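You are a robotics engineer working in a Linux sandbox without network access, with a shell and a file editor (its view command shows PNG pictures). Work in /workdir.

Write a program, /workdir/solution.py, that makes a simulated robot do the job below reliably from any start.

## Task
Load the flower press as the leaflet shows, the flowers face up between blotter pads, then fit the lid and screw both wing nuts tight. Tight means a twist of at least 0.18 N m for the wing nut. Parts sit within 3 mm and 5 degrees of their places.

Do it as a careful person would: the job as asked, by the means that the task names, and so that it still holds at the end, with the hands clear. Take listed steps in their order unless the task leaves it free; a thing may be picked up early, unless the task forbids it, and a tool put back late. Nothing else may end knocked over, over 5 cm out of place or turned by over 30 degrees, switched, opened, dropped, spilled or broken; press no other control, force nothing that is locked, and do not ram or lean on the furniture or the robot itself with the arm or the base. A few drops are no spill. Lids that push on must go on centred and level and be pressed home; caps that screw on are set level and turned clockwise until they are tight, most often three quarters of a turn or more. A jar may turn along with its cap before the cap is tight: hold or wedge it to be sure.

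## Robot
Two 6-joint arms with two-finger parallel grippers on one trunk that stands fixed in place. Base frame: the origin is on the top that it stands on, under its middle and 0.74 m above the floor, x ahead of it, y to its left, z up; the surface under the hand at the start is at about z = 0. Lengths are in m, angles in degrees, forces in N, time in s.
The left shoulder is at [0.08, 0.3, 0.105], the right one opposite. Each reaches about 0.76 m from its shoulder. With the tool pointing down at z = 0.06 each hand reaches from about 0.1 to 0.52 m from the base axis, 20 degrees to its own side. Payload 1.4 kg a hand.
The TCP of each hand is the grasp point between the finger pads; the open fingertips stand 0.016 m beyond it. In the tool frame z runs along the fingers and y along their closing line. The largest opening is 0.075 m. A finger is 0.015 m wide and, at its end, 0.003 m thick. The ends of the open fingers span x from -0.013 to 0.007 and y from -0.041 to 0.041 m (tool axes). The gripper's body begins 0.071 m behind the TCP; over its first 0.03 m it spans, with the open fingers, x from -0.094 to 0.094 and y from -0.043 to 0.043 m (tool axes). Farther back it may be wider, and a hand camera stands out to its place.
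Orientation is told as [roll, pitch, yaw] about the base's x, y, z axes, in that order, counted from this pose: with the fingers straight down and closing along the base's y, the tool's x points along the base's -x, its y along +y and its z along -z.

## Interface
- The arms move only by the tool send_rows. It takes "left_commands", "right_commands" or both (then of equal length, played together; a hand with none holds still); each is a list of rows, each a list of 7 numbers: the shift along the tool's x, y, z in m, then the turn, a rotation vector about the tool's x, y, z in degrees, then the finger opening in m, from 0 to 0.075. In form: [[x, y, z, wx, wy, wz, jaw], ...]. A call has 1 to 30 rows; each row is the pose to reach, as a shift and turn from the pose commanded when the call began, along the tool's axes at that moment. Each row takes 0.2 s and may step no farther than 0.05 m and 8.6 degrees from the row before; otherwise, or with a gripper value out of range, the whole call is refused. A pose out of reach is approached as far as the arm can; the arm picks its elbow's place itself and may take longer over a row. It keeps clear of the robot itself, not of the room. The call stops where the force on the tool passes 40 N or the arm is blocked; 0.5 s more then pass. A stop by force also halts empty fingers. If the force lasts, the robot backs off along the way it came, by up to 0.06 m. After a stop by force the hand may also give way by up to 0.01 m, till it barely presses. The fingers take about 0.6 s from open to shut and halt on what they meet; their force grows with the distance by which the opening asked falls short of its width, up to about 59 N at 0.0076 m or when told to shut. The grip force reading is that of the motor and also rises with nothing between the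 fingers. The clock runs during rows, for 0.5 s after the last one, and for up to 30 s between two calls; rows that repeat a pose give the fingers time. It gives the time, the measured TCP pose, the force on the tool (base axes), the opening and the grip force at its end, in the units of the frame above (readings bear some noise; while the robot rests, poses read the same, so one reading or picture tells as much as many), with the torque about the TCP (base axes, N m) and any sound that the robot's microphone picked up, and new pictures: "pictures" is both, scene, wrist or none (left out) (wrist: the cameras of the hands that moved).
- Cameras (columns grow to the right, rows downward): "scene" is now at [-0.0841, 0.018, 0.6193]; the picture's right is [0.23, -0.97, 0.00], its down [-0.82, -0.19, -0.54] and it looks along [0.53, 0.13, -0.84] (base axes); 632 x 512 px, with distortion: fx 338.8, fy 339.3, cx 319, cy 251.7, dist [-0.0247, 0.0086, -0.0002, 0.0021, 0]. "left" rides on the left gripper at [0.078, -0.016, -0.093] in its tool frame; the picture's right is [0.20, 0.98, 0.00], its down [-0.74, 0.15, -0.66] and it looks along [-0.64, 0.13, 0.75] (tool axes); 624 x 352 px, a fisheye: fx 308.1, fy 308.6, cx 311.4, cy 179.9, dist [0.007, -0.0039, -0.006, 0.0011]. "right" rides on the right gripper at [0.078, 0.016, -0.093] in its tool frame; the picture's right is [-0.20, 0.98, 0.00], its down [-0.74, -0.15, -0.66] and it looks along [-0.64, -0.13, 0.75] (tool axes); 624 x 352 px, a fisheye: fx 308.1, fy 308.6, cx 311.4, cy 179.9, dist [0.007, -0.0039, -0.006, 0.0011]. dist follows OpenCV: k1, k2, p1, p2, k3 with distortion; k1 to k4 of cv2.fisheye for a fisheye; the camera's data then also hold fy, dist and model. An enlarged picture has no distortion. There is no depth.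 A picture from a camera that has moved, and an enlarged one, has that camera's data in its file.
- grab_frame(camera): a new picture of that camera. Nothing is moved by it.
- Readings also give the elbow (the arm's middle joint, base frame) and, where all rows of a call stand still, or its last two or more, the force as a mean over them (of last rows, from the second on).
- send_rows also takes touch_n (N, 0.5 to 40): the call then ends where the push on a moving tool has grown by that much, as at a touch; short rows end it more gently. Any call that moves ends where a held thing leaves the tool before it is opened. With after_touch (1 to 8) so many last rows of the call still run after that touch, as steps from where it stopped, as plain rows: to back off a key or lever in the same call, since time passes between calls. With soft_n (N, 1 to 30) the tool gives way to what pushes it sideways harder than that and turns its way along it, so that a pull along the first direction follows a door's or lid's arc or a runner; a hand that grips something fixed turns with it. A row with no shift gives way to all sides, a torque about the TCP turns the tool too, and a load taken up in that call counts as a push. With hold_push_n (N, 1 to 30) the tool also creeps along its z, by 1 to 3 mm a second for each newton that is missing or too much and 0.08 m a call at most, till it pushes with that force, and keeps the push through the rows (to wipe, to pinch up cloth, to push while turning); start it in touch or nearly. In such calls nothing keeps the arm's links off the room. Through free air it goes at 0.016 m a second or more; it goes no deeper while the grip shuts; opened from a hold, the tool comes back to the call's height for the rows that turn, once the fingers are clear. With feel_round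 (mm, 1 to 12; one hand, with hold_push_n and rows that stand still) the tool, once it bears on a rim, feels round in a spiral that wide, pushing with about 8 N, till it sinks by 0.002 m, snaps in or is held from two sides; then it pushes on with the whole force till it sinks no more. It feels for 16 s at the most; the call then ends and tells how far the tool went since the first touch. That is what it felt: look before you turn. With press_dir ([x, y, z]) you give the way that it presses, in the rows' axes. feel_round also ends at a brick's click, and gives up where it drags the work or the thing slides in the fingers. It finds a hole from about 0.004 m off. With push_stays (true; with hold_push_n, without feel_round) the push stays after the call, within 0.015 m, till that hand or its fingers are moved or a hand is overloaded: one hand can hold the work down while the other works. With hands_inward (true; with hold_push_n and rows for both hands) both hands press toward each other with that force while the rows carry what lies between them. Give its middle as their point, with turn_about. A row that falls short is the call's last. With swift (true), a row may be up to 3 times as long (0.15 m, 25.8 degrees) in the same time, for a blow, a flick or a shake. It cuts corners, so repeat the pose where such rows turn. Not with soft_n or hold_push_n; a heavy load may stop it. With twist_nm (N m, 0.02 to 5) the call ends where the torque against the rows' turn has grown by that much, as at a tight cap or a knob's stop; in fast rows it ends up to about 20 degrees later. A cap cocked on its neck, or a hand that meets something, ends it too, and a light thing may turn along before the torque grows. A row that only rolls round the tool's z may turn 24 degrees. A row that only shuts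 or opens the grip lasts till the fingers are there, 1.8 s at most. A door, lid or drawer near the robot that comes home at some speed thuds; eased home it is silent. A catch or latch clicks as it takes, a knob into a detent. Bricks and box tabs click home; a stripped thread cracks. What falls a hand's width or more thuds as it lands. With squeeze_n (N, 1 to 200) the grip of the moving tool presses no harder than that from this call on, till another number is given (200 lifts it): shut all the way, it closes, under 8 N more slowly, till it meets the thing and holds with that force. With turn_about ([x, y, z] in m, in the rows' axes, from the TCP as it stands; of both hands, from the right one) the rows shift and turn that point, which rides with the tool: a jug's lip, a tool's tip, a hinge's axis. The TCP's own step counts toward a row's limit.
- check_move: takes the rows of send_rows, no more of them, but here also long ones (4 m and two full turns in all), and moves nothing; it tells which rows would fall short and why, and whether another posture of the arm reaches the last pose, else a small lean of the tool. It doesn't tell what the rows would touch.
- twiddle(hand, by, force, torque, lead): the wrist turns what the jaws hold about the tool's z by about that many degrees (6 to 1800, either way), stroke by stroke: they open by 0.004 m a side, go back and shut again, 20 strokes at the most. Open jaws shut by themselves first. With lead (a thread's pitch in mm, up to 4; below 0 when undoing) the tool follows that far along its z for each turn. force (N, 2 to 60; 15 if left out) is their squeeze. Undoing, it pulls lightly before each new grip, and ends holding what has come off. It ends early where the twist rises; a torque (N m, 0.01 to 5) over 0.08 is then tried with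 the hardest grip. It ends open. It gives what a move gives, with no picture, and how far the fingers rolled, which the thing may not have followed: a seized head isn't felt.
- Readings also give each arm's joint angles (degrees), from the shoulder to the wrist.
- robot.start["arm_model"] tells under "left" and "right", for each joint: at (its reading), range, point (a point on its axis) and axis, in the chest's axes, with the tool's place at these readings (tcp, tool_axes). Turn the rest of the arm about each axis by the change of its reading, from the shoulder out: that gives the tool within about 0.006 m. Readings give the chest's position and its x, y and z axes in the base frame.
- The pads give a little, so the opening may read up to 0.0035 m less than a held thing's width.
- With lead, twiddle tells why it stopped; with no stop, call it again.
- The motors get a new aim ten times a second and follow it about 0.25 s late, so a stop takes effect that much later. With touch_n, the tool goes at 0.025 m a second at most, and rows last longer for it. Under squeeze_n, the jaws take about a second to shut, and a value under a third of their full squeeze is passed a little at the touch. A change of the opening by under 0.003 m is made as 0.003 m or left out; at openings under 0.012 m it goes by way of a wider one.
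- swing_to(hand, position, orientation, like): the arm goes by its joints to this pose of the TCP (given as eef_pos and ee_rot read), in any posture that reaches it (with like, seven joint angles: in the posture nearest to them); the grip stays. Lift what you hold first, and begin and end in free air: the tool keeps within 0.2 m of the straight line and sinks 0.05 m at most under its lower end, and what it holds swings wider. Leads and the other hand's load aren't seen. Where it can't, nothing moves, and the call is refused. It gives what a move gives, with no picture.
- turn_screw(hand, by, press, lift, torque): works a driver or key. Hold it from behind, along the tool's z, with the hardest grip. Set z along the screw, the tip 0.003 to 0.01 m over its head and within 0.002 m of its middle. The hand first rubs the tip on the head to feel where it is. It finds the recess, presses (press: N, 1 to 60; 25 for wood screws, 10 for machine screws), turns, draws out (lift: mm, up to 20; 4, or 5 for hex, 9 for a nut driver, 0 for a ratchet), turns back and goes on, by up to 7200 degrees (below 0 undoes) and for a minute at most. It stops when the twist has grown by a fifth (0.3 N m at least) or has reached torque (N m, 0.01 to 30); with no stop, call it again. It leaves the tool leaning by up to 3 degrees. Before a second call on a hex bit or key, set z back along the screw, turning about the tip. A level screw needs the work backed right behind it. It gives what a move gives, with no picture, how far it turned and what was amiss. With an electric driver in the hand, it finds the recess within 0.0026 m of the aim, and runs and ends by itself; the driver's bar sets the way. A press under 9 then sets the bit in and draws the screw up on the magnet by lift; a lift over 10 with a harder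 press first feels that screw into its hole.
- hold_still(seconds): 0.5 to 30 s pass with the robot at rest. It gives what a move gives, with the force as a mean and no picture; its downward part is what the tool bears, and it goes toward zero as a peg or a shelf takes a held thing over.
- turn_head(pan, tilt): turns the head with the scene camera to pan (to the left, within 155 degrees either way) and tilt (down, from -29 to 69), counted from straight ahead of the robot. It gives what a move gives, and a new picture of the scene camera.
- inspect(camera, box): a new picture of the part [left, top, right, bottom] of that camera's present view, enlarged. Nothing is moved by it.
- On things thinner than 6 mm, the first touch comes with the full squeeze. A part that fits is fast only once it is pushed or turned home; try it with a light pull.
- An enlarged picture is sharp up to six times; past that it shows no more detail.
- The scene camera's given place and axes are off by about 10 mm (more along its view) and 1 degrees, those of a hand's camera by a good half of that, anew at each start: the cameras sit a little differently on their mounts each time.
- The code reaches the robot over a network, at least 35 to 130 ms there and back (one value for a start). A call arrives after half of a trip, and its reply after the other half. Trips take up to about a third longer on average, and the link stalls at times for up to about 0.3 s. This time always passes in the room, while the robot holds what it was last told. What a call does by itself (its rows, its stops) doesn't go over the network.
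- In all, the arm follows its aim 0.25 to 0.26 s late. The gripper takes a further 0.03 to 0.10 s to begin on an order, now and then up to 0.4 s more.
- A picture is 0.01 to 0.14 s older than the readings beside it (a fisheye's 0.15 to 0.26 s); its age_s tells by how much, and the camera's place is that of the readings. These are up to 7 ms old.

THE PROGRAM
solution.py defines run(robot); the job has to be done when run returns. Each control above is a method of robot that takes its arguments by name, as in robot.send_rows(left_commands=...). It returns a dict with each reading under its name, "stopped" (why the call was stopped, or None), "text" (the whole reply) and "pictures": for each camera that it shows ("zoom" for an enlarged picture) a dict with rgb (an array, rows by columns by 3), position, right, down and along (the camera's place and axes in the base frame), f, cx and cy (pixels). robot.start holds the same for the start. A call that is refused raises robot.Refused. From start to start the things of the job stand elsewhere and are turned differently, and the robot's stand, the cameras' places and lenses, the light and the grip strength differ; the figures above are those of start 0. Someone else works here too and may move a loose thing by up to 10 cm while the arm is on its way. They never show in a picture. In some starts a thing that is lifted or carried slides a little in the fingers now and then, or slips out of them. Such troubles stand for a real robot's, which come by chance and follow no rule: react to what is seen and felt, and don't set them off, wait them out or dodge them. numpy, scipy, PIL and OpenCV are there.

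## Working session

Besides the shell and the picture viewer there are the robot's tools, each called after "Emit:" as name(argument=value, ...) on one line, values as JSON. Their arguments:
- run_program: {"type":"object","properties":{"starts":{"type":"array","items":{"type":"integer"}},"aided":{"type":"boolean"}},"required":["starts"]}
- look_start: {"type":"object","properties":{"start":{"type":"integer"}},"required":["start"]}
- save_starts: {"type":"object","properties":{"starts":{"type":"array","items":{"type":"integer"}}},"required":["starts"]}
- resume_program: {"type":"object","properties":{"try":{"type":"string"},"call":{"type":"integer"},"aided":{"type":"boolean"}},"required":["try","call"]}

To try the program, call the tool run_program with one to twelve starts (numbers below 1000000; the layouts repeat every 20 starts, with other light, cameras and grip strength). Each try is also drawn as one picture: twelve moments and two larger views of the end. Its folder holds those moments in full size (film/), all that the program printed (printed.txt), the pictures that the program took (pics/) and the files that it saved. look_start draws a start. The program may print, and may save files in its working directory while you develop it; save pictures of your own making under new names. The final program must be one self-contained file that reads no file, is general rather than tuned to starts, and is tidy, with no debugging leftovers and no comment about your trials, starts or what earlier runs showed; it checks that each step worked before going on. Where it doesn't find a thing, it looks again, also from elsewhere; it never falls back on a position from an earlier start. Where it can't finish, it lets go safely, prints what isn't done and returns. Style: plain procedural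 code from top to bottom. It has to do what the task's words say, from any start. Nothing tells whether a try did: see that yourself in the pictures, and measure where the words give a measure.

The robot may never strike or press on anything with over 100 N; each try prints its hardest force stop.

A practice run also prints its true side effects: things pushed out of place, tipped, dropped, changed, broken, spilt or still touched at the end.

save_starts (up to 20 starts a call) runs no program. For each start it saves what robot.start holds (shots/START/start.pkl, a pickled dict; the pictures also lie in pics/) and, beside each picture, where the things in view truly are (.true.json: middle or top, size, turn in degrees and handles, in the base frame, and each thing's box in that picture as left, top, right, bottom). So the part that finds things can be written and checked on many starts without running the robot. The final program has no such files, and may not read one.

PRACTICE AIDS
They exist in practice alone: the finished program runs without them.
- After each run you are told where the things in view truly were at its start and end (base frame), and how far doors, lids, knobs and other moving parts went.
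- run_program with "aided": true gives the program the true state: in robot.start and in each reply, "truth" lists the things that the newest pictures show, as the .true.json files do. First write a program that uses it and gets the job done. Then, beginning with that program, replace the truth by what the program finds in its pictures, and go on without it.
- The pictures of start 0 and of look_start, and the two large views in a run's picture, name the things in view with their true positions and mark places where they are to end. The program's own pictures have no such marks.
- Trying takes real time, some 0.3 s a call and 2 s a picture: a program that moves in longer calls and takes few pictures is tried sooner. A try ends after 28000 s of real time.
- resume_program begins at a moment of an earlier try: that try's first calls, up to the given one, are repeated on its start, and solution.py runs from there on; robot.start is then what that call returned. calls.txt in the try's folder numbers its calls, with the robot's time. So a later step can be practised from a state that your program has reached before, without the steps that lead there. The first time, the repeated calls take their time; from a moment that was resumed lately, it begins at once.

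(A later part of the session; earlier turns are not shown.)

```bash
cd /workdir && cat src/80_nuts.py
```

```text
# ---------------------------------------------------------------- wing nuts

PITCH, BOLT_END_R, CHAMFER, CLEARANCE = 0.001, 0.002, 0.0018, 0.00045
NUT_LEAN = 12 * DEG
NUT_TILTS = np.array([0, 90, 121]) * DEG
NUT_LOOSE = (0.006, 0.006, 0.003, 5 * DEG, 5 * DEG, 15 * DEG)
STANDING = (0.006, 0.006, 0.0003, 1 * DEG, 1 * DEG, 15 * DEG)
NUT_HELD = (0.002, 0.002, 0.001, 4 * DEG, 4 * DEG, 4 * DEG)
THREADED = (0.004, 0.004, 0.0005, 1 * DEG, 1 * DEG, 15 * DEG)
STIFFNESS = 80.0
BEARERS = np.array([False, True, True, False, False, False])
# The reading at which a nut counts as tight: the twist asked for, the wrist's friction and a margin.
TIGHT = 0.18 + 0.12 + 0.12


def nut_view(arm, place):
    return hand_view(arm, box_corners(0.03, 0.03, -0.015, 0.022) + place)


def see_nut(view, T, spread, **options):
    fit = fit_nut(view, T, spread, **options)
    keep("nut", view, T0=T, T=fit.T)
    dbg("nut %.2f %.2f" % (fit.cover, fit.snug), mm(gap(fit.T, T)), mm(fit.T[:3, 3]), "yaw %.0f" % (heading(fit.T) / DEG))
    if fit.cover < 0.8 or fit.snug < 0.6:
        raise Mishap("the nut is not where it was")
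    return fit.T


def see_loose_nut(arm, place):
    """Fits a nut that stands, or lies on its side, near a place."""
    view, floors = nut_view(arm, place), (BOARD_TOP, 0.0)
    near = spots(view, "brass", place, (0.025, 0.025), place[2] + 0.007, 0.009, 0.2)
    T = see_nut(view, pose(p=np.r_[near[0].p[:2], place[2]] if near else place), NUT_LOOSE, floors=floors, tilts=NUT_TILTS)
    z = min(floors, key=lambda z: abs(z - T[2, 3]))
    if T[2, 2] > np.cos(5 * DEG) and abs(z - T[2, 3]) < 0.004:
        T = see_nut(view, level(*T[:2, 3], z, heading(T)), STANDING)
    return T


def is_lying(T):
    return T[2, 2] < 0.7


def nut_grip(arm, nut, T):
    """The way in which a hand takes a nut: best by its hub; a lying one by its wing tips, with a far lean."""
    if is_lying(T):
        place, back = apply(T, 0.0145 * UP), np.arctan2(-T[1, 2], -T[0, 2])
        tip_z = apply(T, np.vstack(nut_parts()))[:, 2].min() + 0.0008
        ways = [(back, SCOOP_LEAN, 0), (back + np.pi, -0.85 * SCOOP_LEAN, 0.5)]
    else:
        place, tip_z = T[:3, 3], T[2, 3] + 0.0015
        ways = [(heading(T) + quarter * 90 * DEG, lean, 2 * (quarter % 2) + 3 * abs(lean - NUT_LEAN))
                for quarter in range(4) for lean in np.arange(0, 25, 4) * DEG]
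    points, options = obstacles(nut), []
    for yaw, lean, cost in ways:
        grip = hand_over(place, tip_z, yaw, lean)
        cost += 0.1 * abs(wrap(yaw - azimuth(arm, place))) + 2 * (arm is job.right) + 0.6 * failures_at(place, arm.name)
        options.append(Bag(T=grip, arm=arm, cost=cost + crowding(arm, grip, NUT_JAW, points)))
    return first_in_reach(arm, options, 4 * DEG)


def take_nut(nut):
    """Picks up a nut; gives the hand that holds it and its pose in that hand."""
    T, arm = level(*nut.p[:2], BOARD_TOP, azimuth(job.left, nut.p)), None
    for looks in range(5):
        grip = min(filter(None, (nut_grip(hand, nut, T) for hand in job.arms)), key=lambda grip: grip.cost, default=None)
        if grip is None:
            raise Mishap("the nut lies out of reach")
        if grip.arm is arm and (looks == 4 or np.linalg.norm(gap(grip.T, tool(arm))[3:]) < 12 * DEG):
            break
        arm = grip.arm
        park(job.right if arm is job.left else job.left)
        travel(arm, above(arm, grip.T, 0.03), None if apart(tool(arm)[:3, 3], nut.p) > 0.05 else 0.08,
               exact=True, jaw=NUT_JAW)
        T = see_loose_nut(arm, np.r_[T[:2, 3], BOARD_TOP])
    dbg("grip", arm.name, "cost %.1f lean %.0f" % (grip.cost, tilt(grip.T) / DEG))
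    approach(arm, grip.T, 0.0008, 0.014)
    grip_nut(arm)
    job.things = [thing for thing in job.things if thing is not nut]
    return arm, nut_in_hand(arm, T)


def grip_nut(arm):
    width = set_jaw(arm, 0.0, squeeze_n=200)
    dbg("width", width)
    if min(abs(width - 2 * HUB_R + 0.001), abs(width - 0.0322)) > 0.0025:
        raise Mishap("the nut was not gripped")


def nut_in_hand(arm, T):
    """The pose in the hand of a nut that the fingers have centred."""
    hold = inverse(tool(arm)) @ T
    hold[1, 3] = 0
    return hold


def turned(T, place, angle):
    """The pose turned about the upright through a place."""
    R = spin(angle * UP)
    return pose(R @ T[:3, :3], place + R @ (T[:3, 3] - place))


def arc(T, place, angle, drift=np.zeros(3), step=7 * DEG):
    """Poses that turn the tool about the upright through a place, which drifts meanwhile."""
    count = int(abs(angle) / step) + 1
    return [nudged(turned(T, place, share * angle), np.r_[share * drift, 0, 0, 0])
            for share in np.arange(1, count + 1) / count]


def bolt_tip(side):
    return apply(job.press, (side * BOLT_X, 0, BOLT_TOP - RESTING_TOP["base"]))


def see_bolt(view, tip):
    """Where the tip of a bolt truly is, by its steel against the lid; None if it does not show."""
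    away = unit((tip - view.T[:3, 3]) * [1, 1, 0])
    end = oval((0, 0, 0), BOLT_END_R, BOLT_END_R, 30, RED_ENDS, True)
    edges = [straight(-0.007 * UP, -0.002 * UP, side * np.cross(away, UP), RED_ENDS, 0.0005, -BOLT_R) for side in (-1, 1)]
    fit = fit_shape(view, pose(p=tip), np.vstack(edges + [end[unit(end[:, :3]) @ away > 0.6]]),
                    (0.003, 0.003, 1e-5, 1e-3, 1e-3, 1e-3), WIDE_SEARCH)
    dbg("bolt %.2f" % fit.share, fit.count, mm(fit.T[:3, 3] - tip))
    return fit.T[:3, 3] if fit.share > 0.6 and fit.count > 17 else None


def sinking(offset):
    """How far a nut that is off the middle of a bolt sinks before it rests on the chamfer."""
    return CHAMFER * np.clip(1 - (offset - CLEARANCE) / (BOLT_R - BOLT_END_R), 0, 1)


def set_nut_on(side, hold):
    """Lowers the held nut on to a bolt till it finds the thread; gives its pose in the hand.

    The depth at which a try ends tells how far off it was, and so where to aim next.
    """
    arm, tip = job.left, bolt_tip(side)

    def over(place, turn):
        T = pose(p=place + 0.0012 * UP) @ inverse(hold)
        return turned(T, place, azimuth(arm, tip) + turn - facing(T))

    turn = next((turn for turn in np.arange(90, 0, -10) * DEG
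                 if reach(arm, raised(over(tip, turn), 0.014), 4 * DEG) is not None), 0)
    travel(arm, above(arm, over(tip, turn), 0.013), step=0.025, exact=True)
    shifts = ground_grid((0, 0), 0.0025, 0.0025, 0, 0.0001)
    belief, low = np.exp(-0.5 * (shifts ** 2).sum(-1) / 0.0006 ** 2), None
    for _ in range(12):
        view = nut_view(arm, (tool(arm) @ hold)[:3, 3])
        hold, seen = inverse(tool(arm)) @ see_nut(view, tool(arm) @ hold, NUT_HELD), see_bolt(view, tip)
        if seen is None and low is None:
            raise Mishap("the bolt is not where it was")
        if seen is None:
            # The bolt has come up with the nut, which had caught the thread after all.
            move(arm, [low], 0.003)
            return hold
        tip = seen
        aim = tip + shifts.reshape(-1, 3)[cv2.GaussianBlur(belief, (0, 0), 3).argmax()]
        approach(arm, over(aim, turn), 0.0004, 0.009, hold[:3, 3], 0.005)
        move(arm, [raised(tool(arm), -0.007)], 0.002)
        low = tool(arm)
        dbg("sunk", mm((low @ hold)[:3, 3] - tip), "aim", mm(aim - tip), arm.reply["left_contact_force"])
        fit = fit_nut(nut_view(arm, tip), low @ hold, NUT_HELD)
        hold = inverse(low) @ fit.T if fit.cover > 0.8 else hold
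        off = (low @ hold)[:3, 3] - tip
        dbg("   seen %.2f" % fit.cover, mm(off))
        if off[2] < -CHAMFER - 0.0004 and arm.width > 0.008:
            return hold
        offset = np.linalg.norm((shifts - off)[..., :2], axis=-1)
        belief *= 0.05 + np.exp(-0.5 * ((off[2] + sinking(offset)) / 0.0006) ** 2)
        belief *= 0.1 + ramp(offset, 0.0002, 0.0007)
        move(arm, [raised(low, 0.008), above(arm, over(tip, turn), 0.013)], 0.004, exact=True)
    raise Mishap("the nut would not go on to its bolt")


def start_nut(side):
    """Fetches a nut and starts it on a bolt, or first stands it where the left hand can take its hub."""
    nut = find_thing("nut")
    try:
        arm, hold = take_nut(nut)
        if is_lying(tool(arm) @ hold):
            tip_over(arm, -1.3 * SCOOP_LEAN * np.sign(lean_of(tool(arm))), 0.016)
        elif arm is job.right or arm.width > 0.02:
            twist, way = heading(tool(arm) @ hold) - facing(tool(arm)), azimuth(job.left, free_place())
            put_aside(arm, lambda yaw: abs(wrap(yaw + twist - way, np.pi)))
        else:
            hold = set_nut_on(side, hold)
            T = tool(arm) @ hold
            job.nuts_on[side] = Bag(T=T, home=T[:3, 3], z=T[2, 3], seated=False, missed=0)
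            return hold
    except Mishap as mishap:
        dbg("MISHAP", mishap)
        job.failures += [(nut.p, arm.name) for arm in job.arms if not arm.parked]
        job.things = [thing for thing in job.things if thing is not nut]
        for arm in job.arms:
            if not arm.parked:
                put_aside(arm)
    return None


def bearing_down(arm, force):
    """By how much shoulder and elbow must be commanded on for the hand to press down with a force."""
    T, places, axes = chain(arm, posture(arm))
    torque = -force * BEARERS * jacobian(T[:3, 3], places, axes)[2]
    return torque / STIFFNESS + lag_along(arm, np.sign(torque))


def turn_nut(nut, hold):
    """Turns the held nut clockwise as far as the arm can and lets it go; notes if it has met the lid.

    Near the lid the hand bears down, so that the press does not turn along.
    """
    arm, close = job.left, nut.z < job.top + 0.0012
    T, place = tool(arm), (tool(arm) @ hold)[:3, 3]
    angle = wrap(facing(T) - azimuth(arm, place)) + 90 * DEG
    while angle > 0 and reach(arm, turned(T, place, -angle), 3 * DEG) is None:
        angle -= 3 * DEG
    drift = np.r_[(nut.home - place)[:2], -0.0005 - PITCH * angle / (2 * np.pi)]
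    path = [posture_for(arm, goal) for goal in arc(T, place, -angle, drift, (5 if close else 7) * DEG)]
    commands, motor, _ = commands_for(arm, path)
    if close:
        down = arm.motor + bearing_down(arm, 7)
        commands = [np.where(BEARERS, down + q - posture(arm), command) for q, command in zip(path, commands)]
        play(arm, [down] * 2)
    if not send(arm, commands + [commands[-1]] * 2 + [motor + lag_along(arm, 0)], twist_nm=0.09):
        arm.command, nut.seated = read_pose(arm.reply, arm.name), True
    dbg("turned", not nut.seated, "%.0f" % (angle / DEG), "z %.1f" % (nut.z * 1000), arm.width, arm.reply["left_contact_force"], arm.reply["left_wrist_torque"], mm(apply(tool(arm), (0, 0, TIP))))
    let_go_nut(nut, T, hold)


def let_go_nut(nut, start, hold):
    """Opens the fingers, and notes how far the nut has been turned since the hand stood at start."""
    arm = job.left
    angle = (facing(start) - facing(tool(arm)) + 0.5) % (2 * np.pi) - 0.5
    nut.z -= PITCH * angle / (2 * np.pi)
    nut.T = level(*(tool(arm) @ hold)[:2, 3], nut.z, heading(tool(arm) @ hold))
    set_jaw(arm, WING_JAW)
    get_in_step(arm)
    return angle


def wind_up(nut, hold):
    """Bears down and winds the wrist up against the held nut in small steps, till the nut is tight."""
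    arm = job.left
    T, place, q0 = tool(arm), (tool(arm) @ hold)[:3, 3], posture(arm)
    down, lead, nut.seated = arm.motor + bearing_down(arm, 8), 3.5 * DEG, False
    play(arm, [down] * 3)
    for _ in range(20):
        q = reach(arm, turned(T, place, wrap(facing(tool(arm)) - facing(T)) - lead), 1.5 * DEG)
        if q is None:
            break
        play(arm, [down + q - q0] * 4)
        dbg("   push %.1f" % (lead / DEG), "yaw %.1f" % (facing(tool(arm)) / DEG), arm.width, arm.reply["left_contact_force"], arm.reply["left_wrist_torque"], mm(apply(tool(arm), (0, 0, TIP))))
        twist, lead = arm.reply["left_wrist_torque"][2], min(lead + 0.5 * DEG, 5.5 * DEG)
        nut.seated = twist > 0.6 * TIGHT
        if twist > TIGHT:
            nut.tight = True
            break
    play(arm, [arm.motor + lag_along(arm, 0)] * 2)
    let_go_nut(nut, T, hold)


def grip_on_bolt(nut):
    """Turns the open hand back round a nut and grips its hub or its wing tips; gives the nut's pose in the hand."""
    arm, tips = job.left, pose(p=(0, 0, TIP))
    for looks in range(5):
        place, tip_z = nut.T[:3, 3], max(nut.z, job.top) + 0.003
        way = azimuth(arm, place)
        turn = wrap(heading(nut.T) - way - 55 * DEG, 90 * DEG) + 55 * DEG
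        if reach(arm, hand_over(place, tip_z, way + turn, NUT_LEAN), 3.5 * DEG) is None:
            turn -= 90 * DEG
        grip = hand_over(place, tip_z, way + turn, NUT_LEAN)
        miss = np.abs(gap(grip @ tips, tool(arm) @ tips))
        dbg("   miss", mm(miss))
        if looks and np.all(miss < np.array([0.002, 0.002, 0.0013, 0.05, 0.05, 0.15]) * (0.8 + 0.2 * looks)):
            break
        back = wrap(facing(tool(arm)) - way) - turn
        move(arm, arc(raised(grip, 0.003), place, back)[::-1] + [grip], exact=True, jaw=WING_JAW)
        nut.T = see_nut(nut_view(arm, place), level(*place[:2], nut.z, heading(nut.T)), THREADED, floors=[nut.z])
    grip_nut(arm)
    return nut_in_hand(arm, nut.T)


def go_to_nut(side):
    """Brings the open hand down round a nut that sits on its bolt."""
    arm, nut, tip = job.left, job.nuts_on[side], bolt_tip(side)
    travel(arm, hand_over(tip, nut.z + 0.022, azimuth(arm, tip), NUT_LEAN), exact=True, jaw=WING_JAW)
    try:
        nut.T = see_nut(nut_view(arm, tip), level(*tip[:2], nut.z, 0), THREADED, floors=[nut.z])
    except Mishap:
        nut.missed += 1
        if nut.missed > 1:
            del job.nuts_on[side]
        raise
    nut.home, nut.missed = nut.T[:3, 3], 0
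    move(arm, [hand_over(nut.home, nut.z + 0.007, azimuth(arm, tip), NUT_LEAN)], 0.008)


def leave_nut(place):
    """Lifts the open hand off a nut, facing outward, as it reaches highest so."""
    arm = job.left
    T = raised(tool(arm), 0.005)
    way = arc(T, place, wrap(azimuth(arm, place) - facing(T)))
    move(arm, way + way_up(arm, way[-1], job.travel_z))


def screw_down(side, tight):
    """Works the nut of one bolt down till it is tight, or else to just above the lid."""
    for _ in attempts(10, "a wing nut could not be screwed down"):
        try:
            look_at_press()
            if side in job.nuts_on:
                go_to_nut(side)
            else:
                job.wanted["nut"] = 2 - len(job.nuts_on)
                hold = start_nut(side)
                if hold is None:
                    continue
                turn_nut(job.nuts_on[side], hold)
            nut = job.nuts_on[side]
            nut.tight = False
            while not nut.tight and nut.z > job.top + (-0.003 if tight else 0.0015):
                (wind_up if nut.seated else turn_nut)(nut, grip_on_bolt(nut))
            leave_nut(nut.T[:3, 3])
            if tight and not nut.tight:
                raise Trouble("a wing nut turns on without getting tight")
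            return
        except Mishap as mishap:
            dbg("MISHAP", mishap)
            if job.left.jaw == 0:
                set_jaw(job.left, WING_JAW)
            back_off(job.left)


def add_nuts():
    """Screws both nuts down; neither is tightened before the other keeps the lid from tipping."""
    job.travel_z = 0.14
    for side, tight in ((1, False), (-1, True), (1, True), (-1, True)):
        screw_down(side, tight)
```

```bash
cd /workdir && cat src/00_head.py src/10_geom.py src/20_arm.py src/90_run.py
```

```text
"""Loads the flower press as its leaflet shows, fits the lid and screws both wing nuts tight.

The arms' readings are off by some degrees, so the program first calibrates arms and cameras on the
parts, whose shapes it knows. The left hand then does the work at the press; the right hand passes
it the flowers that lie beyond its reach.
"""
from types import SimpleNamespace as Bag

import cv2
import numpy as np
from scipy.ndimage import gaussian_filter1d, map_coordinates
from scipy.optimize import least_squares, nnls
from scipy.spatial import cKDTree
from scipy.spatial.transform import Rotation

DEG = np.pi / 180
UP = np.array([0.0, 0.0, 1.0])

# The kit, in metres. Slabs are given as half length, half width and thickness.
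LAYERS = ("yellow", "purple", "pink")
SLAB = {"base": (0.105, 0.040, 0.015), "pad": (0.100, 0.028, 0.006), "lid": (0.105, 0.029, 0.012)}
BOARD_TOP = 0.008
RESTING_TOP = {"base": 0.023, "pad": 0.022, "lid": 0.020}
BOLT_X, BOLT_R, BOLT_TOP, HOLE_R = 0.083, 0.003, 0.096, 0.0042
SPOT_PITCH, SPOT_R = 0.048, 0.02075
FLOWER_R, FLOWER_H, HEART_R, HEART_Z = 0.019, 0.009, 0.0052, 0.0073
FLOWER_RINGS, BACK_RINGS = ((0.0194, 0.002), (0.01825, 0.0058)), ((0.0105, 0.009), (0.012, 0.007))
HUB_R, HUB_H, WING_HALF = 0.0073, 0.0085, 0.0015
WING = ((0.0074, 0.0018), (0.0134, 0.0045), (0.0165, 0.0131), (0.0163, 0.0166), (0.010, 0.0181), (0.0061, 0.0099))

# The robot.
JOINTS = [0, 1, 3, 4, 5, 6]
TIP = 0.016
FINGER_END = (0.0055, 0.002)
WRIST = (-0.0445, 0.0, -0.166)
HAND_CORNERS = np.array([(0, 0, TIP), (-0.094, 0, -0.071), (0.094, 0, -0.071)])
OPEN, FLOWER_JAW, NUT_JAW, WING_JAW = 0.075, 0.054, 0.046, 0.06
TRAVEL_Z = 0.128

# Friction and play are mastered by bringing each joint to rest from the same side, the way of RUN_UP.
RUN_UP = np.array([1.0, 1.0, 1.0, -1.0, 1.0, 1.0])
LEAD = np.array([0.7, 0.6, 0.5, 0.5, 0.8, 1.0]) * DEG
SHORT = np.array([0.03, 0.08, 0.05, 0.05, 0.05, 0.05]) * DEG
SIDEWAYS = np.array([True, False, False, False, True, True])

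job = Bag()


class Trouble(Exception):
    """A step that could not be done."""


class Mishap(Exception):
    """An attempt that went wrong and may be made again."""


# ---------------------------------------------------------------- geometry

def spin(vector):
    return cv2.Rodrigues(np.array(vector, float))[0]


def spin_vector(R):
    axis = np.array([R[2, 1] - R[1, 2], R[0, 2] - R[2, 0], R[1, 0] - R[0, 1]]) / 2
    sine, cosine = np.linalg.norm(axis), (R[0, 0] + R[1, 1] + R[2, 2] - 1) / 2
    if sine < 1e-4:
        return axis if cosine > 0 else cv2.Rodrigues(np.ascontiguousarray(R))[0].ravel()
    return axis * np.arctan2(sine, cosine) / sine


def pose(R=np.eye(3), p=(0, 0, 0)):
    T = np.eye(4)
    T[:3, :3], T[:3, 3] = R, p
    return T


def inverse(T):
    return pose(T[:3, :3].T, -T[:3, :3].T @ T[:3, 3])


def apply(T, points):
    return np.asarray(points, float) @ T[:3, :3].T + T[:3, 3]


def nudged(T, twist):
    """The pose shifted, and turned about its own origin, along the base's axes."""
    return pose(spin(twist[3:]) @ T[:3, :3], T[:3, 3] + twist[:3])


def gap(goal, T):
    return np.r_[goal[:3, 3] - T[:3, 3], spin_vector(goal[:3, :3] @ T[:3, :3].T)]


def raised(T, dz):
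    return pose(T[:3, :3], T[:3, 3] + dz * UP)


def level(x, y, z, yaw):
    return pose(spin(yaw * UP), (x, y, z))


def heading(T):
    return np.arctan2(T[1, 0], T[0, 0])


def facing(T):
    """The way that a hand's camera faces."""
    return np.arctan2(-T[0, 1], T[1, 1])


def tilt(T):
    return np.arccos(min(1.0, abs(T[2, 2])))


def wrap(angle, period=2 * np.pi):
    return (angle + period / 2) % period - period / 2


def unit(v):
    return v / (np.linalg.norm(v, axis=-1, keepdims=True) + 1e-12)


def apart(a, b):
    return float(np.hypot(a[0] - b[0], a[1] - b[1]))


def squared(axes):
    U, _, V = np.linalg.svd(np.array(axes, float).T)
    return U @ V


def hand_axes(yaw, lean=0.0, roll=0.0):
    """Fingers down, the hand's camera facing along yaw; lean swings the fingertips that way."""
    return spin(yaw * UP) @ spin([0, -lean, 0]) @ spin([roll, 0, 0]) @ np.diag([-1.0, 1.0, -1.0])


# ---------------------------------------------------------------- arms

# An arm's errors: joint offsets, sag for each metre of lever, the camera's twist, the stand's shift and tilt.
ERROR_MEAN = np.r_[np.zeros(6), np.array([1, 0, 4, 5]) * DEG, np.zeros(11)]
ERROR_SPREAD = np.r_[np.full(6, 2 * DEG), np.array([1, 1.5, 3, 3]) * DEG, np.full(3, 0.004), np.full(3, 0.8 * DEG),
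                     np.full(3, 0.008), np.full(2, 1 * DEG)]
PLAY = np.array([0.2, 0, 0, 0.2, 0.2, 0.2]) * DEG


def make_arm(name, start):
    """An arm as it truly stands; its model is the arm as readings and commands take it."""
    given, chest = start["arm_model"][name], np.array(start["chest position"])
    model = Bag(zero=np.array(given["at"])[JOINTS] * DEG, points=np.array(given["point"])[JOINTS] + chest,
                axes=unit(np.array(given["axis"])[JOINTS]),
                home=pose(squared(given["tool_axes"]), np.array(given["tcp"]) + chest))
    arm = Bag(name=name, model=model, zero=model.zero, limits=np.array(given["range"])[JOINTS] * DEG,
              command=model.home, motor=model.zero.copy(), slack=np.zeros(6),
              lag=np.array([[-0.6, -1.6, -1.2, -1.0, -0.9, -1.1], [0.55, 1.1, 1.1, 1.0, 1.0, 1.1]]) * DEG,
              mount=inverse(model.home) @ camera_pose(start["pictures"][name]),
              lens=lens_of(start["pictures"][name]), jaw=OPEN, width=OPEN, tint=None, reply={}, tips=[], in_step=True,
              parked=False, primed=False)
    set_errors(arm, ERROR_MEAN.copy())
    return arm


def stand(arm, errors):
    foot = pose(p=arm.model.points[0])
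    return nudged(foot, np.r_[errors[16:21], 0]) @ inverse(foot)


def set_errors(arm, errors):
    T = stand(arm, errors)
    arm.errors, arm.home = errors, T @ arm.model.home
    arm.points, arm.axes = apply(T, arm.model.points), arm.model.axes @ T[:3, :3].T
    arm.eye = nudged(arm.mount, errors[10:16])


def chain(arm, q):
    """The tool's pose at these joint angles, and each joint's place and axis."""
    R, p, places, axes = np.eye(3), np.zeros(3), [], []
    for point, axis, turn in zip(arm.points, arm.axes, q - arm.zero):
        places.append(R @ point + p)
        axes.append(R @ axis)
        R = R @ spin(axis * turn)
        p = places[-1] - R @ point
    return pose(R, p) @ arm.home, np.array(places), np.array(axes)


def jacobian(point, places, axes):
    return np.vstack([np.cross(axes, point - places).T, axes.T])


def solve(arm, T, seed):
    """The joint angles nearest to the seed that give this pose, or None."""
    q = seed.copy()
    for _ in range(40):
        here, places, axes = chain(arm, q)
        miss = gap(T, here)
        if np.abs(miss).max() < 2e-6:
            return q
        J = jacobian(here[:3, 3], places, axes)
        step = np.linalg.solve(J.T @ J + 1e-6 * np.eye(6), J.T @ miss)
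        q += step * min(1.0, 0.4 / np.abs(step).max())
    return None


def bend(arm, q, errors):
    """By how much the links stand off their motors, play aside."""
    T, places, axes = chain(arm.model, q)
    lever = np.cross(axes[1:5], apply(T, (-0.02, 0, -0.06)) - places[1:5]) @ -UP
    return errors[:6] + np.r_[0, errors[6:10] * lever, 0]


def links(arm, motor, slack, errors):
    return motor + bend(arm, motor, errors) + PLAY * slack


def posture(arm):
    return links(arm, arm.motor, arm.slack, arm.errors)


def tool(arm):
    """Where the tool truly is."""
    return chain(arm, posture(arm))[0]


def within_limits(arm, q, margin=2.5 * DEG):
    motor = q - arm.errors[:6]
    return bool(np.all(motor > arm.limits[:, 0] + margin) and np.all(motor < arm.limits[:, 1] - margin)
                and motor[2] > 24 * DEG)


def azimuth(arm, place):
    return np.arctan2(place[1] - arm.points[0][1], place[0] - arm.points[0][0])


def reach(arm, T, margin=2.5 * DEG):
    """The elbow-up posture for a pose of the tool, or None if the arm cannot take it."""
    wrist, camera = apply(T, [WRIST, (0.1, 0, -0.09)])
    if apart(wrist, arm.points[0]) < 0.145 + 0.2 * margin or apart(camera, arm.points[0]) < 0.075 + 0.2 * margin:
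        return None
    way, sense = azimuth(arm, wrist), np.sign(arm.axes[[0, 5], 2])
    seed = np.array([way * sense[0], 0.3, 1.5, 1.3, np.pi / 2, wrap(facing(T) - way) * sense[1]])
    q = solve(arm, T, seed)
    return q if q is not None and within_limits(arm, q, margin) else None


def leaned(arm, T, most, point=(0, 0, TIP), margin=2.5 * DEG):
    """The pose, leaned outward about a point of the tool no more than the arm needs; or None."""
    pivot = apply(T, point)
    axis = unit(np.cross(pivot - arm.points[0], UP))
    for lean in np.arange(0, most + 1e-6, 1.5 * DEG):
        R = spin(axis * lean) @ T[:3, :3]
        candidate = pose(R, pivot - R @ point)
        if reach(arm, candidate, margin) is not None:
            return candidate
    return None


def read_pose(reply, name):
    roll, pitch, yaw = np.array(reply[name + "_ee_rot"]) * DEG
    return pose(hand_axes(yaw, -pitch, roll), reply[name + "_eef_pos"])


def take_reading(arm, reply):
    rough = np.array(reply[arm.name + "_joint angles"])[JOINTS] * DEG
    picture = (reply.get("pictures") or {}).get(arm.name)
    read = camera_pose(picture) @ inverse(arm.mount) if picture else read_pose(reply, arm.name)
    motor = solve(arm.model, read, rough)
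    if motor is None or np.abs(motor - rough).max() > 0.5 * DEG:
        motor = rough
    arm.slack = np.clip(arm.slack - (motor - arm.motor) / PLAY.max(), -1, 1)
    arm.motor, arm.width, arm.reply = motor, reply[arm.name + "_width"], reply


def send(arm, commands, jaws=None, **options):
    """Plays joint commands as rows, with more rows between those that lie too far apart."""
    jaws = [arm.jaw] * len(commands) if jaws is None else jaws
    steps, last, arm.parked, arm.primed = [], arm.command, False, False
    for q, jaw in zip(commands, jaws):
        T = chain(arm.model, np.clip(q, arm.limits[:, 0] + 0.1 * DEG, arm.limits[:, 1] - 0.1 * DEG))[0]
        way = gap(T, last)
        turn = spin_vector(last[:3, :3].T @ T[:3, :3])
        widest = 23 if np.linalg.norm(way[:3]) < 1e-6 and np.hypot(*turn[:2]) < 1e-5 else 8.4
        count = int(max(np.linalg.norm(way[:3]) / 0.048, np.linalg.norm(turn) / (widest * DEG))) + 1
        steps += [(nudged(last, way * k / count), jaw) for k in range(1, count + 1)]
        last = T
    for first in range(0, len(steps), 30):
        rows, begin = [], arm.command
        for T, jaw in steps[first:first + 30]:
            local = inverse(arm.command) @ T
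            rows.append([float(v) for v in (*local[:3, 3], *spin_vector(local[:3, :3]) / DEG, jaw)])
        extra = {k: v for k, v in options.items() if k != "pictures" or first + 30 >= len(steps)}
        reply = job.robot.send_rows(**{arm.name + "_commands": rows}, **extra)
        arm.command, arm.jaw = T, jaw
        take_reading(arm, reply)
        if reply["stopped"] or any("out of reach" in key for key in reply):
            arm.command = nearest_on_way([begin] + [T for T, _ in steps[first:first + 30]], read_pose(reply, arm.name))
            arm.in_step = False
            return False
    return True


def nearest_on_way(way, T):
    """Where a stop leaves the command: on the rows' line, as far along as the tool got."""
    poses = [nudged(a, gap(b, a) * share) for a, b in zip(way, way[1:]) for share in np.linspace(0, 1, 11)]
    return min(poses, key=lambda P: np.linalg.norm(gap(P, T) * [1, 1, 1, 0.1, 0.1, 0.1]))


def get_in_step(arm):
    """After a stop, makes sure of the commanded pose by naming it outright. It needs free air."""
    if not arm.in_step:
        T = chain(arm.model, arm.motor + lag_along(arm, 0))[0]
        angles = Rotation.from_matrix(T[:3, :3] @ hand_axes(0)).as_euler("xyz", degrees=True)
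        try:
            take_reading(arm, job.robot.swing_to(hand=arm.name, position=T[:3, 3].tolist(), orientation=angles.tolist()))
            arm.command, arm.in_step = T, True
        except job.robot.Refused:
            pass


def motor_for(arm, q, direction):
    """The motor angles that bring the links to q, coming along the direction."""
    return q - bend(arm, q - arm.errors[:6], arm.errors) + PLAY * direction


def lag_along(arm, direction):
    """How far a command must lead its motor to overcome friction; midway for a joint at rest."""
    return arm.lag.mean(0) + direction * (arm.lag[1] - arm.lag[0]) / 2


def commands_for(arm, path):
    """Joint commands that make the links follow a path in spite of friction and play."""
    commands, at, motor, direction = [], posture(arm), arm.motor, np.zeros(6)
    for q in path:
        moves = np.abs(q - at) > 0.08 * DEG
        direction = np.where(moves, np.sign(q - at), direction)
        motor = np.where(moves, motor_for(arm, q, direction), motor)
        at = np.where(moves, q, at)
        commands.append(motor + lag_along(arm, direction))
    return commands, motor, direction


def route(arm, start, goal, step):
    """Postures from one to another, with the tool on a straight line."""
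    a, b = chain(arm, start)[0], chain(arm, goal)[0]
    count = int(max(np.linalg.norm(b[:3, 3] - a[:3, 3]) / step, np.abs(goal - start).max() / (7.5 * DEG))) + 1
    path = []
    for share in np.arange(1, count + 1) / count:
        rough = start + share * (goal - start)
        q = solve(arm, pose(chain(arm, rough)[0][:3, :3], a[:3, 3] + share * (b[:3, 3] - a[:3, 3])), rough)
        path.append(q if q is not None and within_limits(arm, q, 1.5 * DEG) else rough)
    return path


def run_up(arm, q):
    """Commands that back every joint off and bring it to q from the same side as always."""
    motor = motor_for(arm, q, RUN_UP)
    back = motor - RUN_UP * 0.9 * DEG + lag_along(arm, -RUN_UP)
    end = motor + lag_along(arm, RUN_UP)
    ramp = [end - RUN_UP * short * DEG for short in (0.9, 0.6, 0.3, 0, 0, 0)]
    return [back, back] + ramp + [motor + lag_along(arm, 0)], motor


def learn_lag(arm, motor, direction, rate):
    miss = np.clip(motor - arm.motor, -0.5 * DEG, 0.5 * DEG)
    arm.lag[0] += rate * miss * (direction < 0)
    arm.lag[1] += rate * miss * (direction > 0)


def posture_for(arm, T):
    q = reach(arm, T, 1.2 * DEG)
    if q is None:
        raise Mishap("the %s hand cannot reach %s" % (arm.name, T[:3, 3].round(3)))
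    return q


def play(arm, commands, jaw=None, **options):
    if not send(arm, commands, None if jaw is None else [jaw] * len(commands), **options):
        raise Mishap(arm.reply["stopped"] or "the %s hand fell short" % arm.name)


def move(arm, goals, step=0.035, exact=False, **options):
    """Takes the tool through these poses. An exact move ends with a run-up, which needs free air."""
    path, q = [], posture(arm)
    for T in goals:
        goal = posture_for(arm, T)
        path += route(arm, q, goal, step)
        q = goal
    if exact:
        ending, motor = run_up(arm, q)
        play(arm, commands_for(arm, path[:-1])[0] + ending, **options)
        arm.slack, arm.primed = -RUN_UP, True
        learn_lag(arm, motor, RUN_UP, 0.6)
    else:
        commands, motor, direction = commands_for(arm, path)
        play(arm, commands + [commands[-1]] * 2 + [motor + lag_along(arm, 0)], **options)


def above(arm, goal, rise):
    """A pose over the goal from which every joint comes to it the way of the run-up."""
    q = posture_for(arm, goal)
    lead = RUN_UP * (q - posture_for(arm, raised(goal, rise)))
    return chain(arm, q - RUN_UP * np.maximum(lead, LEAD))[0]


def glide(arm, way):
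    """Turns the joints on by these angles the way of the run-up, first those that move the tool sideways."""
    way = np.where(way > 0.04 * DEG, way, 0)
    motor, commands = arm.motor, []
    for part in (way * SIDEWAYS, way * ~SIDEWAYS) if way.max() > DEG else (way,):
        motor, last = motor + RUN_UP * part, np.minimum(part, 0.9 * DEG)
        shares = np.linspace(1, 0, int(np.ceil((part - last).max() / DEG)) + 1)[1:]
        shorts = [last + share * (part - last) for share in shares]
        shorts += [np.minimum(last, short * DEG) for short in (0.6, 0.3) if short * DEG < last.max()] + [0, 0, 0]
        commands += [motor + lag_along(arm, RUN_UP * (part > 0)) - RUN_UP * short for short in shorts]
    play(arm, commands + [motor + lag_along(arm, 0)])
    arm.primed = True
    if np.abs(motor - arm.motor).max() < 0.7 * DEG:
        learn_lag(arm, motor, RUN_UP * (way > 0), 0.4)


def approach(arm, goal, tolerance, rise=0.012, point=(0, 0, TIP), span=0.02):
    """Brings a point that rides with the tool down to its goal; span is the lever on which yaw counts."""
    weights, work, q = np.array([1, 1, 0.7, 0.015, 0.015, span]), pose(p=point), posture_for(arm, goal)
    for attempt in range(5):
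        if attempt or not arm.primed or min(RUN_UP * (q - posture(arm))) < -0.05 * DEG:
            lift = goal[2, 3] + rise - tool(arm)[2, 3]
            move(arm, [raised(tool(arm), lift)] * int(lift > 0.004) + [above(arm, goal, rise)], 0.006, exact=True)
        step = RUN_UP * (motor_for(arm, q, RUN_UP) - arm.motor) - SHORT
        for glides in range(6):
            glide(arm, step)
            T, places, axes = chain(arm, posture(arm))
            miss = weights * gap(goal @ work, T @ work)
            dbg("   glide", (step / DEG).round(2), mm(miss / weights))
            if miss[2] < (-0.003 if glides else -0.007):
                raise Mishap("the hand has landed on something")
            if np.linalg.norm(miss) < tolerance:
                return
            J = weights[:, None] * jacobian((T @ work)[:3, 3], places, axes) * RUN_UP
            step = nnls(np.vstack([J, np.diag([0.03, 0.06, 0.06, 0.02, 0.015, 0.005])]), np.r_[miss, np.zeros(6)])[0]
            step[step < 0.045 * DEG] = 0
            if np.linalg.norm(J @ step - miss) > min(0.8 * np.linalg.norm(miss), 1.2 * tolerance):
                break
        if np.linalg.norm(miss) < tolerance * (1.25 + 0.25 * attempt):
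            return
    raise Mishap("the hand would not come to its place")


def way_up(arm, T, z):
    """Poses that lift the tool to a height; straight up for as long as the arm can."""
    radial = (T[:3, 3] - arm.points[0]) * [1, 1, 0]
    easier, pull, way = unit(radial) * np.sign(0.25 - np.linalg.norm(radial)), 0.0, []
    for dz in np.linspace(0, z - T[2, 3], max(0, int((z - T[2, 3]) / 0.028 + 0.85)) + 1)[1:]:
        for more in np.arange(0, 0.12, 0.008):
            lifted = pose(T[:3, :3], T[:3, 3] + dz * UP + (pull + more) * easier)
            if reach(arm, lifted) is not None:
                way, pull = way + [lifted], pull + more
                break
    return way


def travel(arm, goal, height=None, **options):
    """Goes up, across and down to the goal."""
    height = job.travel_z if height is None else height
    move(arm, way_up(arm, tool(arm), height) + way_up(arm, goal, height)[::-1] + [goal], **options)


def set_jaw(arm, opening, **options):
    """Opens or shuts the fingers with the arm at rest."""
    take_reading(arm, job.robot.send_rows(**{arm.name + "_commands": [[0.0] * 6 + [opening]] * 2}, **options))
    arm.jaw = opening
    return arm.width


def park(arm):
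    """Takes the hand to its own side, out of the scene camera's way."""
    side = np.sign(arm.points[0][1])
    x, y = arm.points[0][:2] + ((0.10, 0.20) if side > 0 else (0.22, -0.10))
    goal = pose(hand_axes(35 * DEG if side > 0 else 0), (x, y, job.travel_z))
    if not arm.parked:
        travel(arm, goal, step=0.04)
        arm.parked = True


# ---------------------------------------------------------------- the job

def take_stock():
    """Notes where the kit lies, once the arms are calibrated."""
    job.stack, job.top, job.top_kind = 0.0, RESTING_TOP["base"], "base"
    job.layer, job.things, job.nuts_on, job.failures = [], [], {}, []
    job.wanted = {**{colour: 3 for colour in LAYERS}, "nut": 2}
    base, lid = (next(mark.T for mark in job.marks if mark.kind == kind) for kind in ("base", "lid"))
    set_press(base)
    job.slabs = {"lid": [lid], "pad": [fit.T for fit in find_slabs(scene_view, "pad", 4, [base, lid])]}
    places = np.array([T[:2, 3] for T in [base, lid, *job.slabs["pad"]]])
    job.back = places[:, 0].max() + 0.047, places[:, 1].min() - 0.25
    survey(scene_view)
    map_board()


def get_ready(robot):
    set_up(robot)
    first_survey()
    calibrate()
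    take_stock()


def check_press():
    """Makes sure that the lid lies level on the full stack, with a nut down on each end."""
    view = look_at_press()
    for side, nut in job.nuts_on.items():
        fit = fit_nut(view, level(*bolt_tip(side)[:2], nut.z, 0), THREADED, floors=[nut.z])
        dbg("end nut %.2f %.2f" % (fit.cover, fit.snug), mm(fit.T[:3, 3] - bolt_tip(side)))
        hide(view, apply(fit.T, np.vstack(nut_parts())))
    fit = fit_slab(view, "lid", raised(job.press, job.stack), ON_TOP, holes=False)
    dbg("end lid %.2f" % fit.share, mm(gap(fit.T, raised(job.press, job.stack))))
    if fit.share < 0.6 or tilt(fit.T) > 4 * DEG:
        raise Trouble("the lid does not lie level")


def withdraw():
    """Lets go of everything and takes both hands clear."""
    for arm in getattr(job, "arms", ()):
        try:
            if not arm.parked:
                back_off(arm)
                park(arm)
        except (Mishap, job.robot.Refused):
            print("The %s hand could not be taken all the way aside." % arm.name)


def run(robot):
    steps = [("finding the kit", get_ready, robot)]
    for colour in LAYERS:
        steps += [("the pad under the %s flowers" % colour, add_slab, "pad"),
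                  ("the %s flowers" % colour, add_flowers, colour)]
    steps += [("the top pad", add_slab, "pad"), ("the lid", add_slab, "lid"), ("the wing nuts", add_nuts),
              ("the last check", check_press)]
    for index, (_, step, *arguments) in enumerate(steps):
        try:
            step(*arguments)
        except (Trouble, Mishap, robot.Refused) as trouble:
            print("Stopped: %s. Not done: %s." % (trouble, ", ".join(name for name, *_ in steps[index:])))
            break
    else:
        print("The press is loaded and both wing nuts are tight.")
    withdraw()
```

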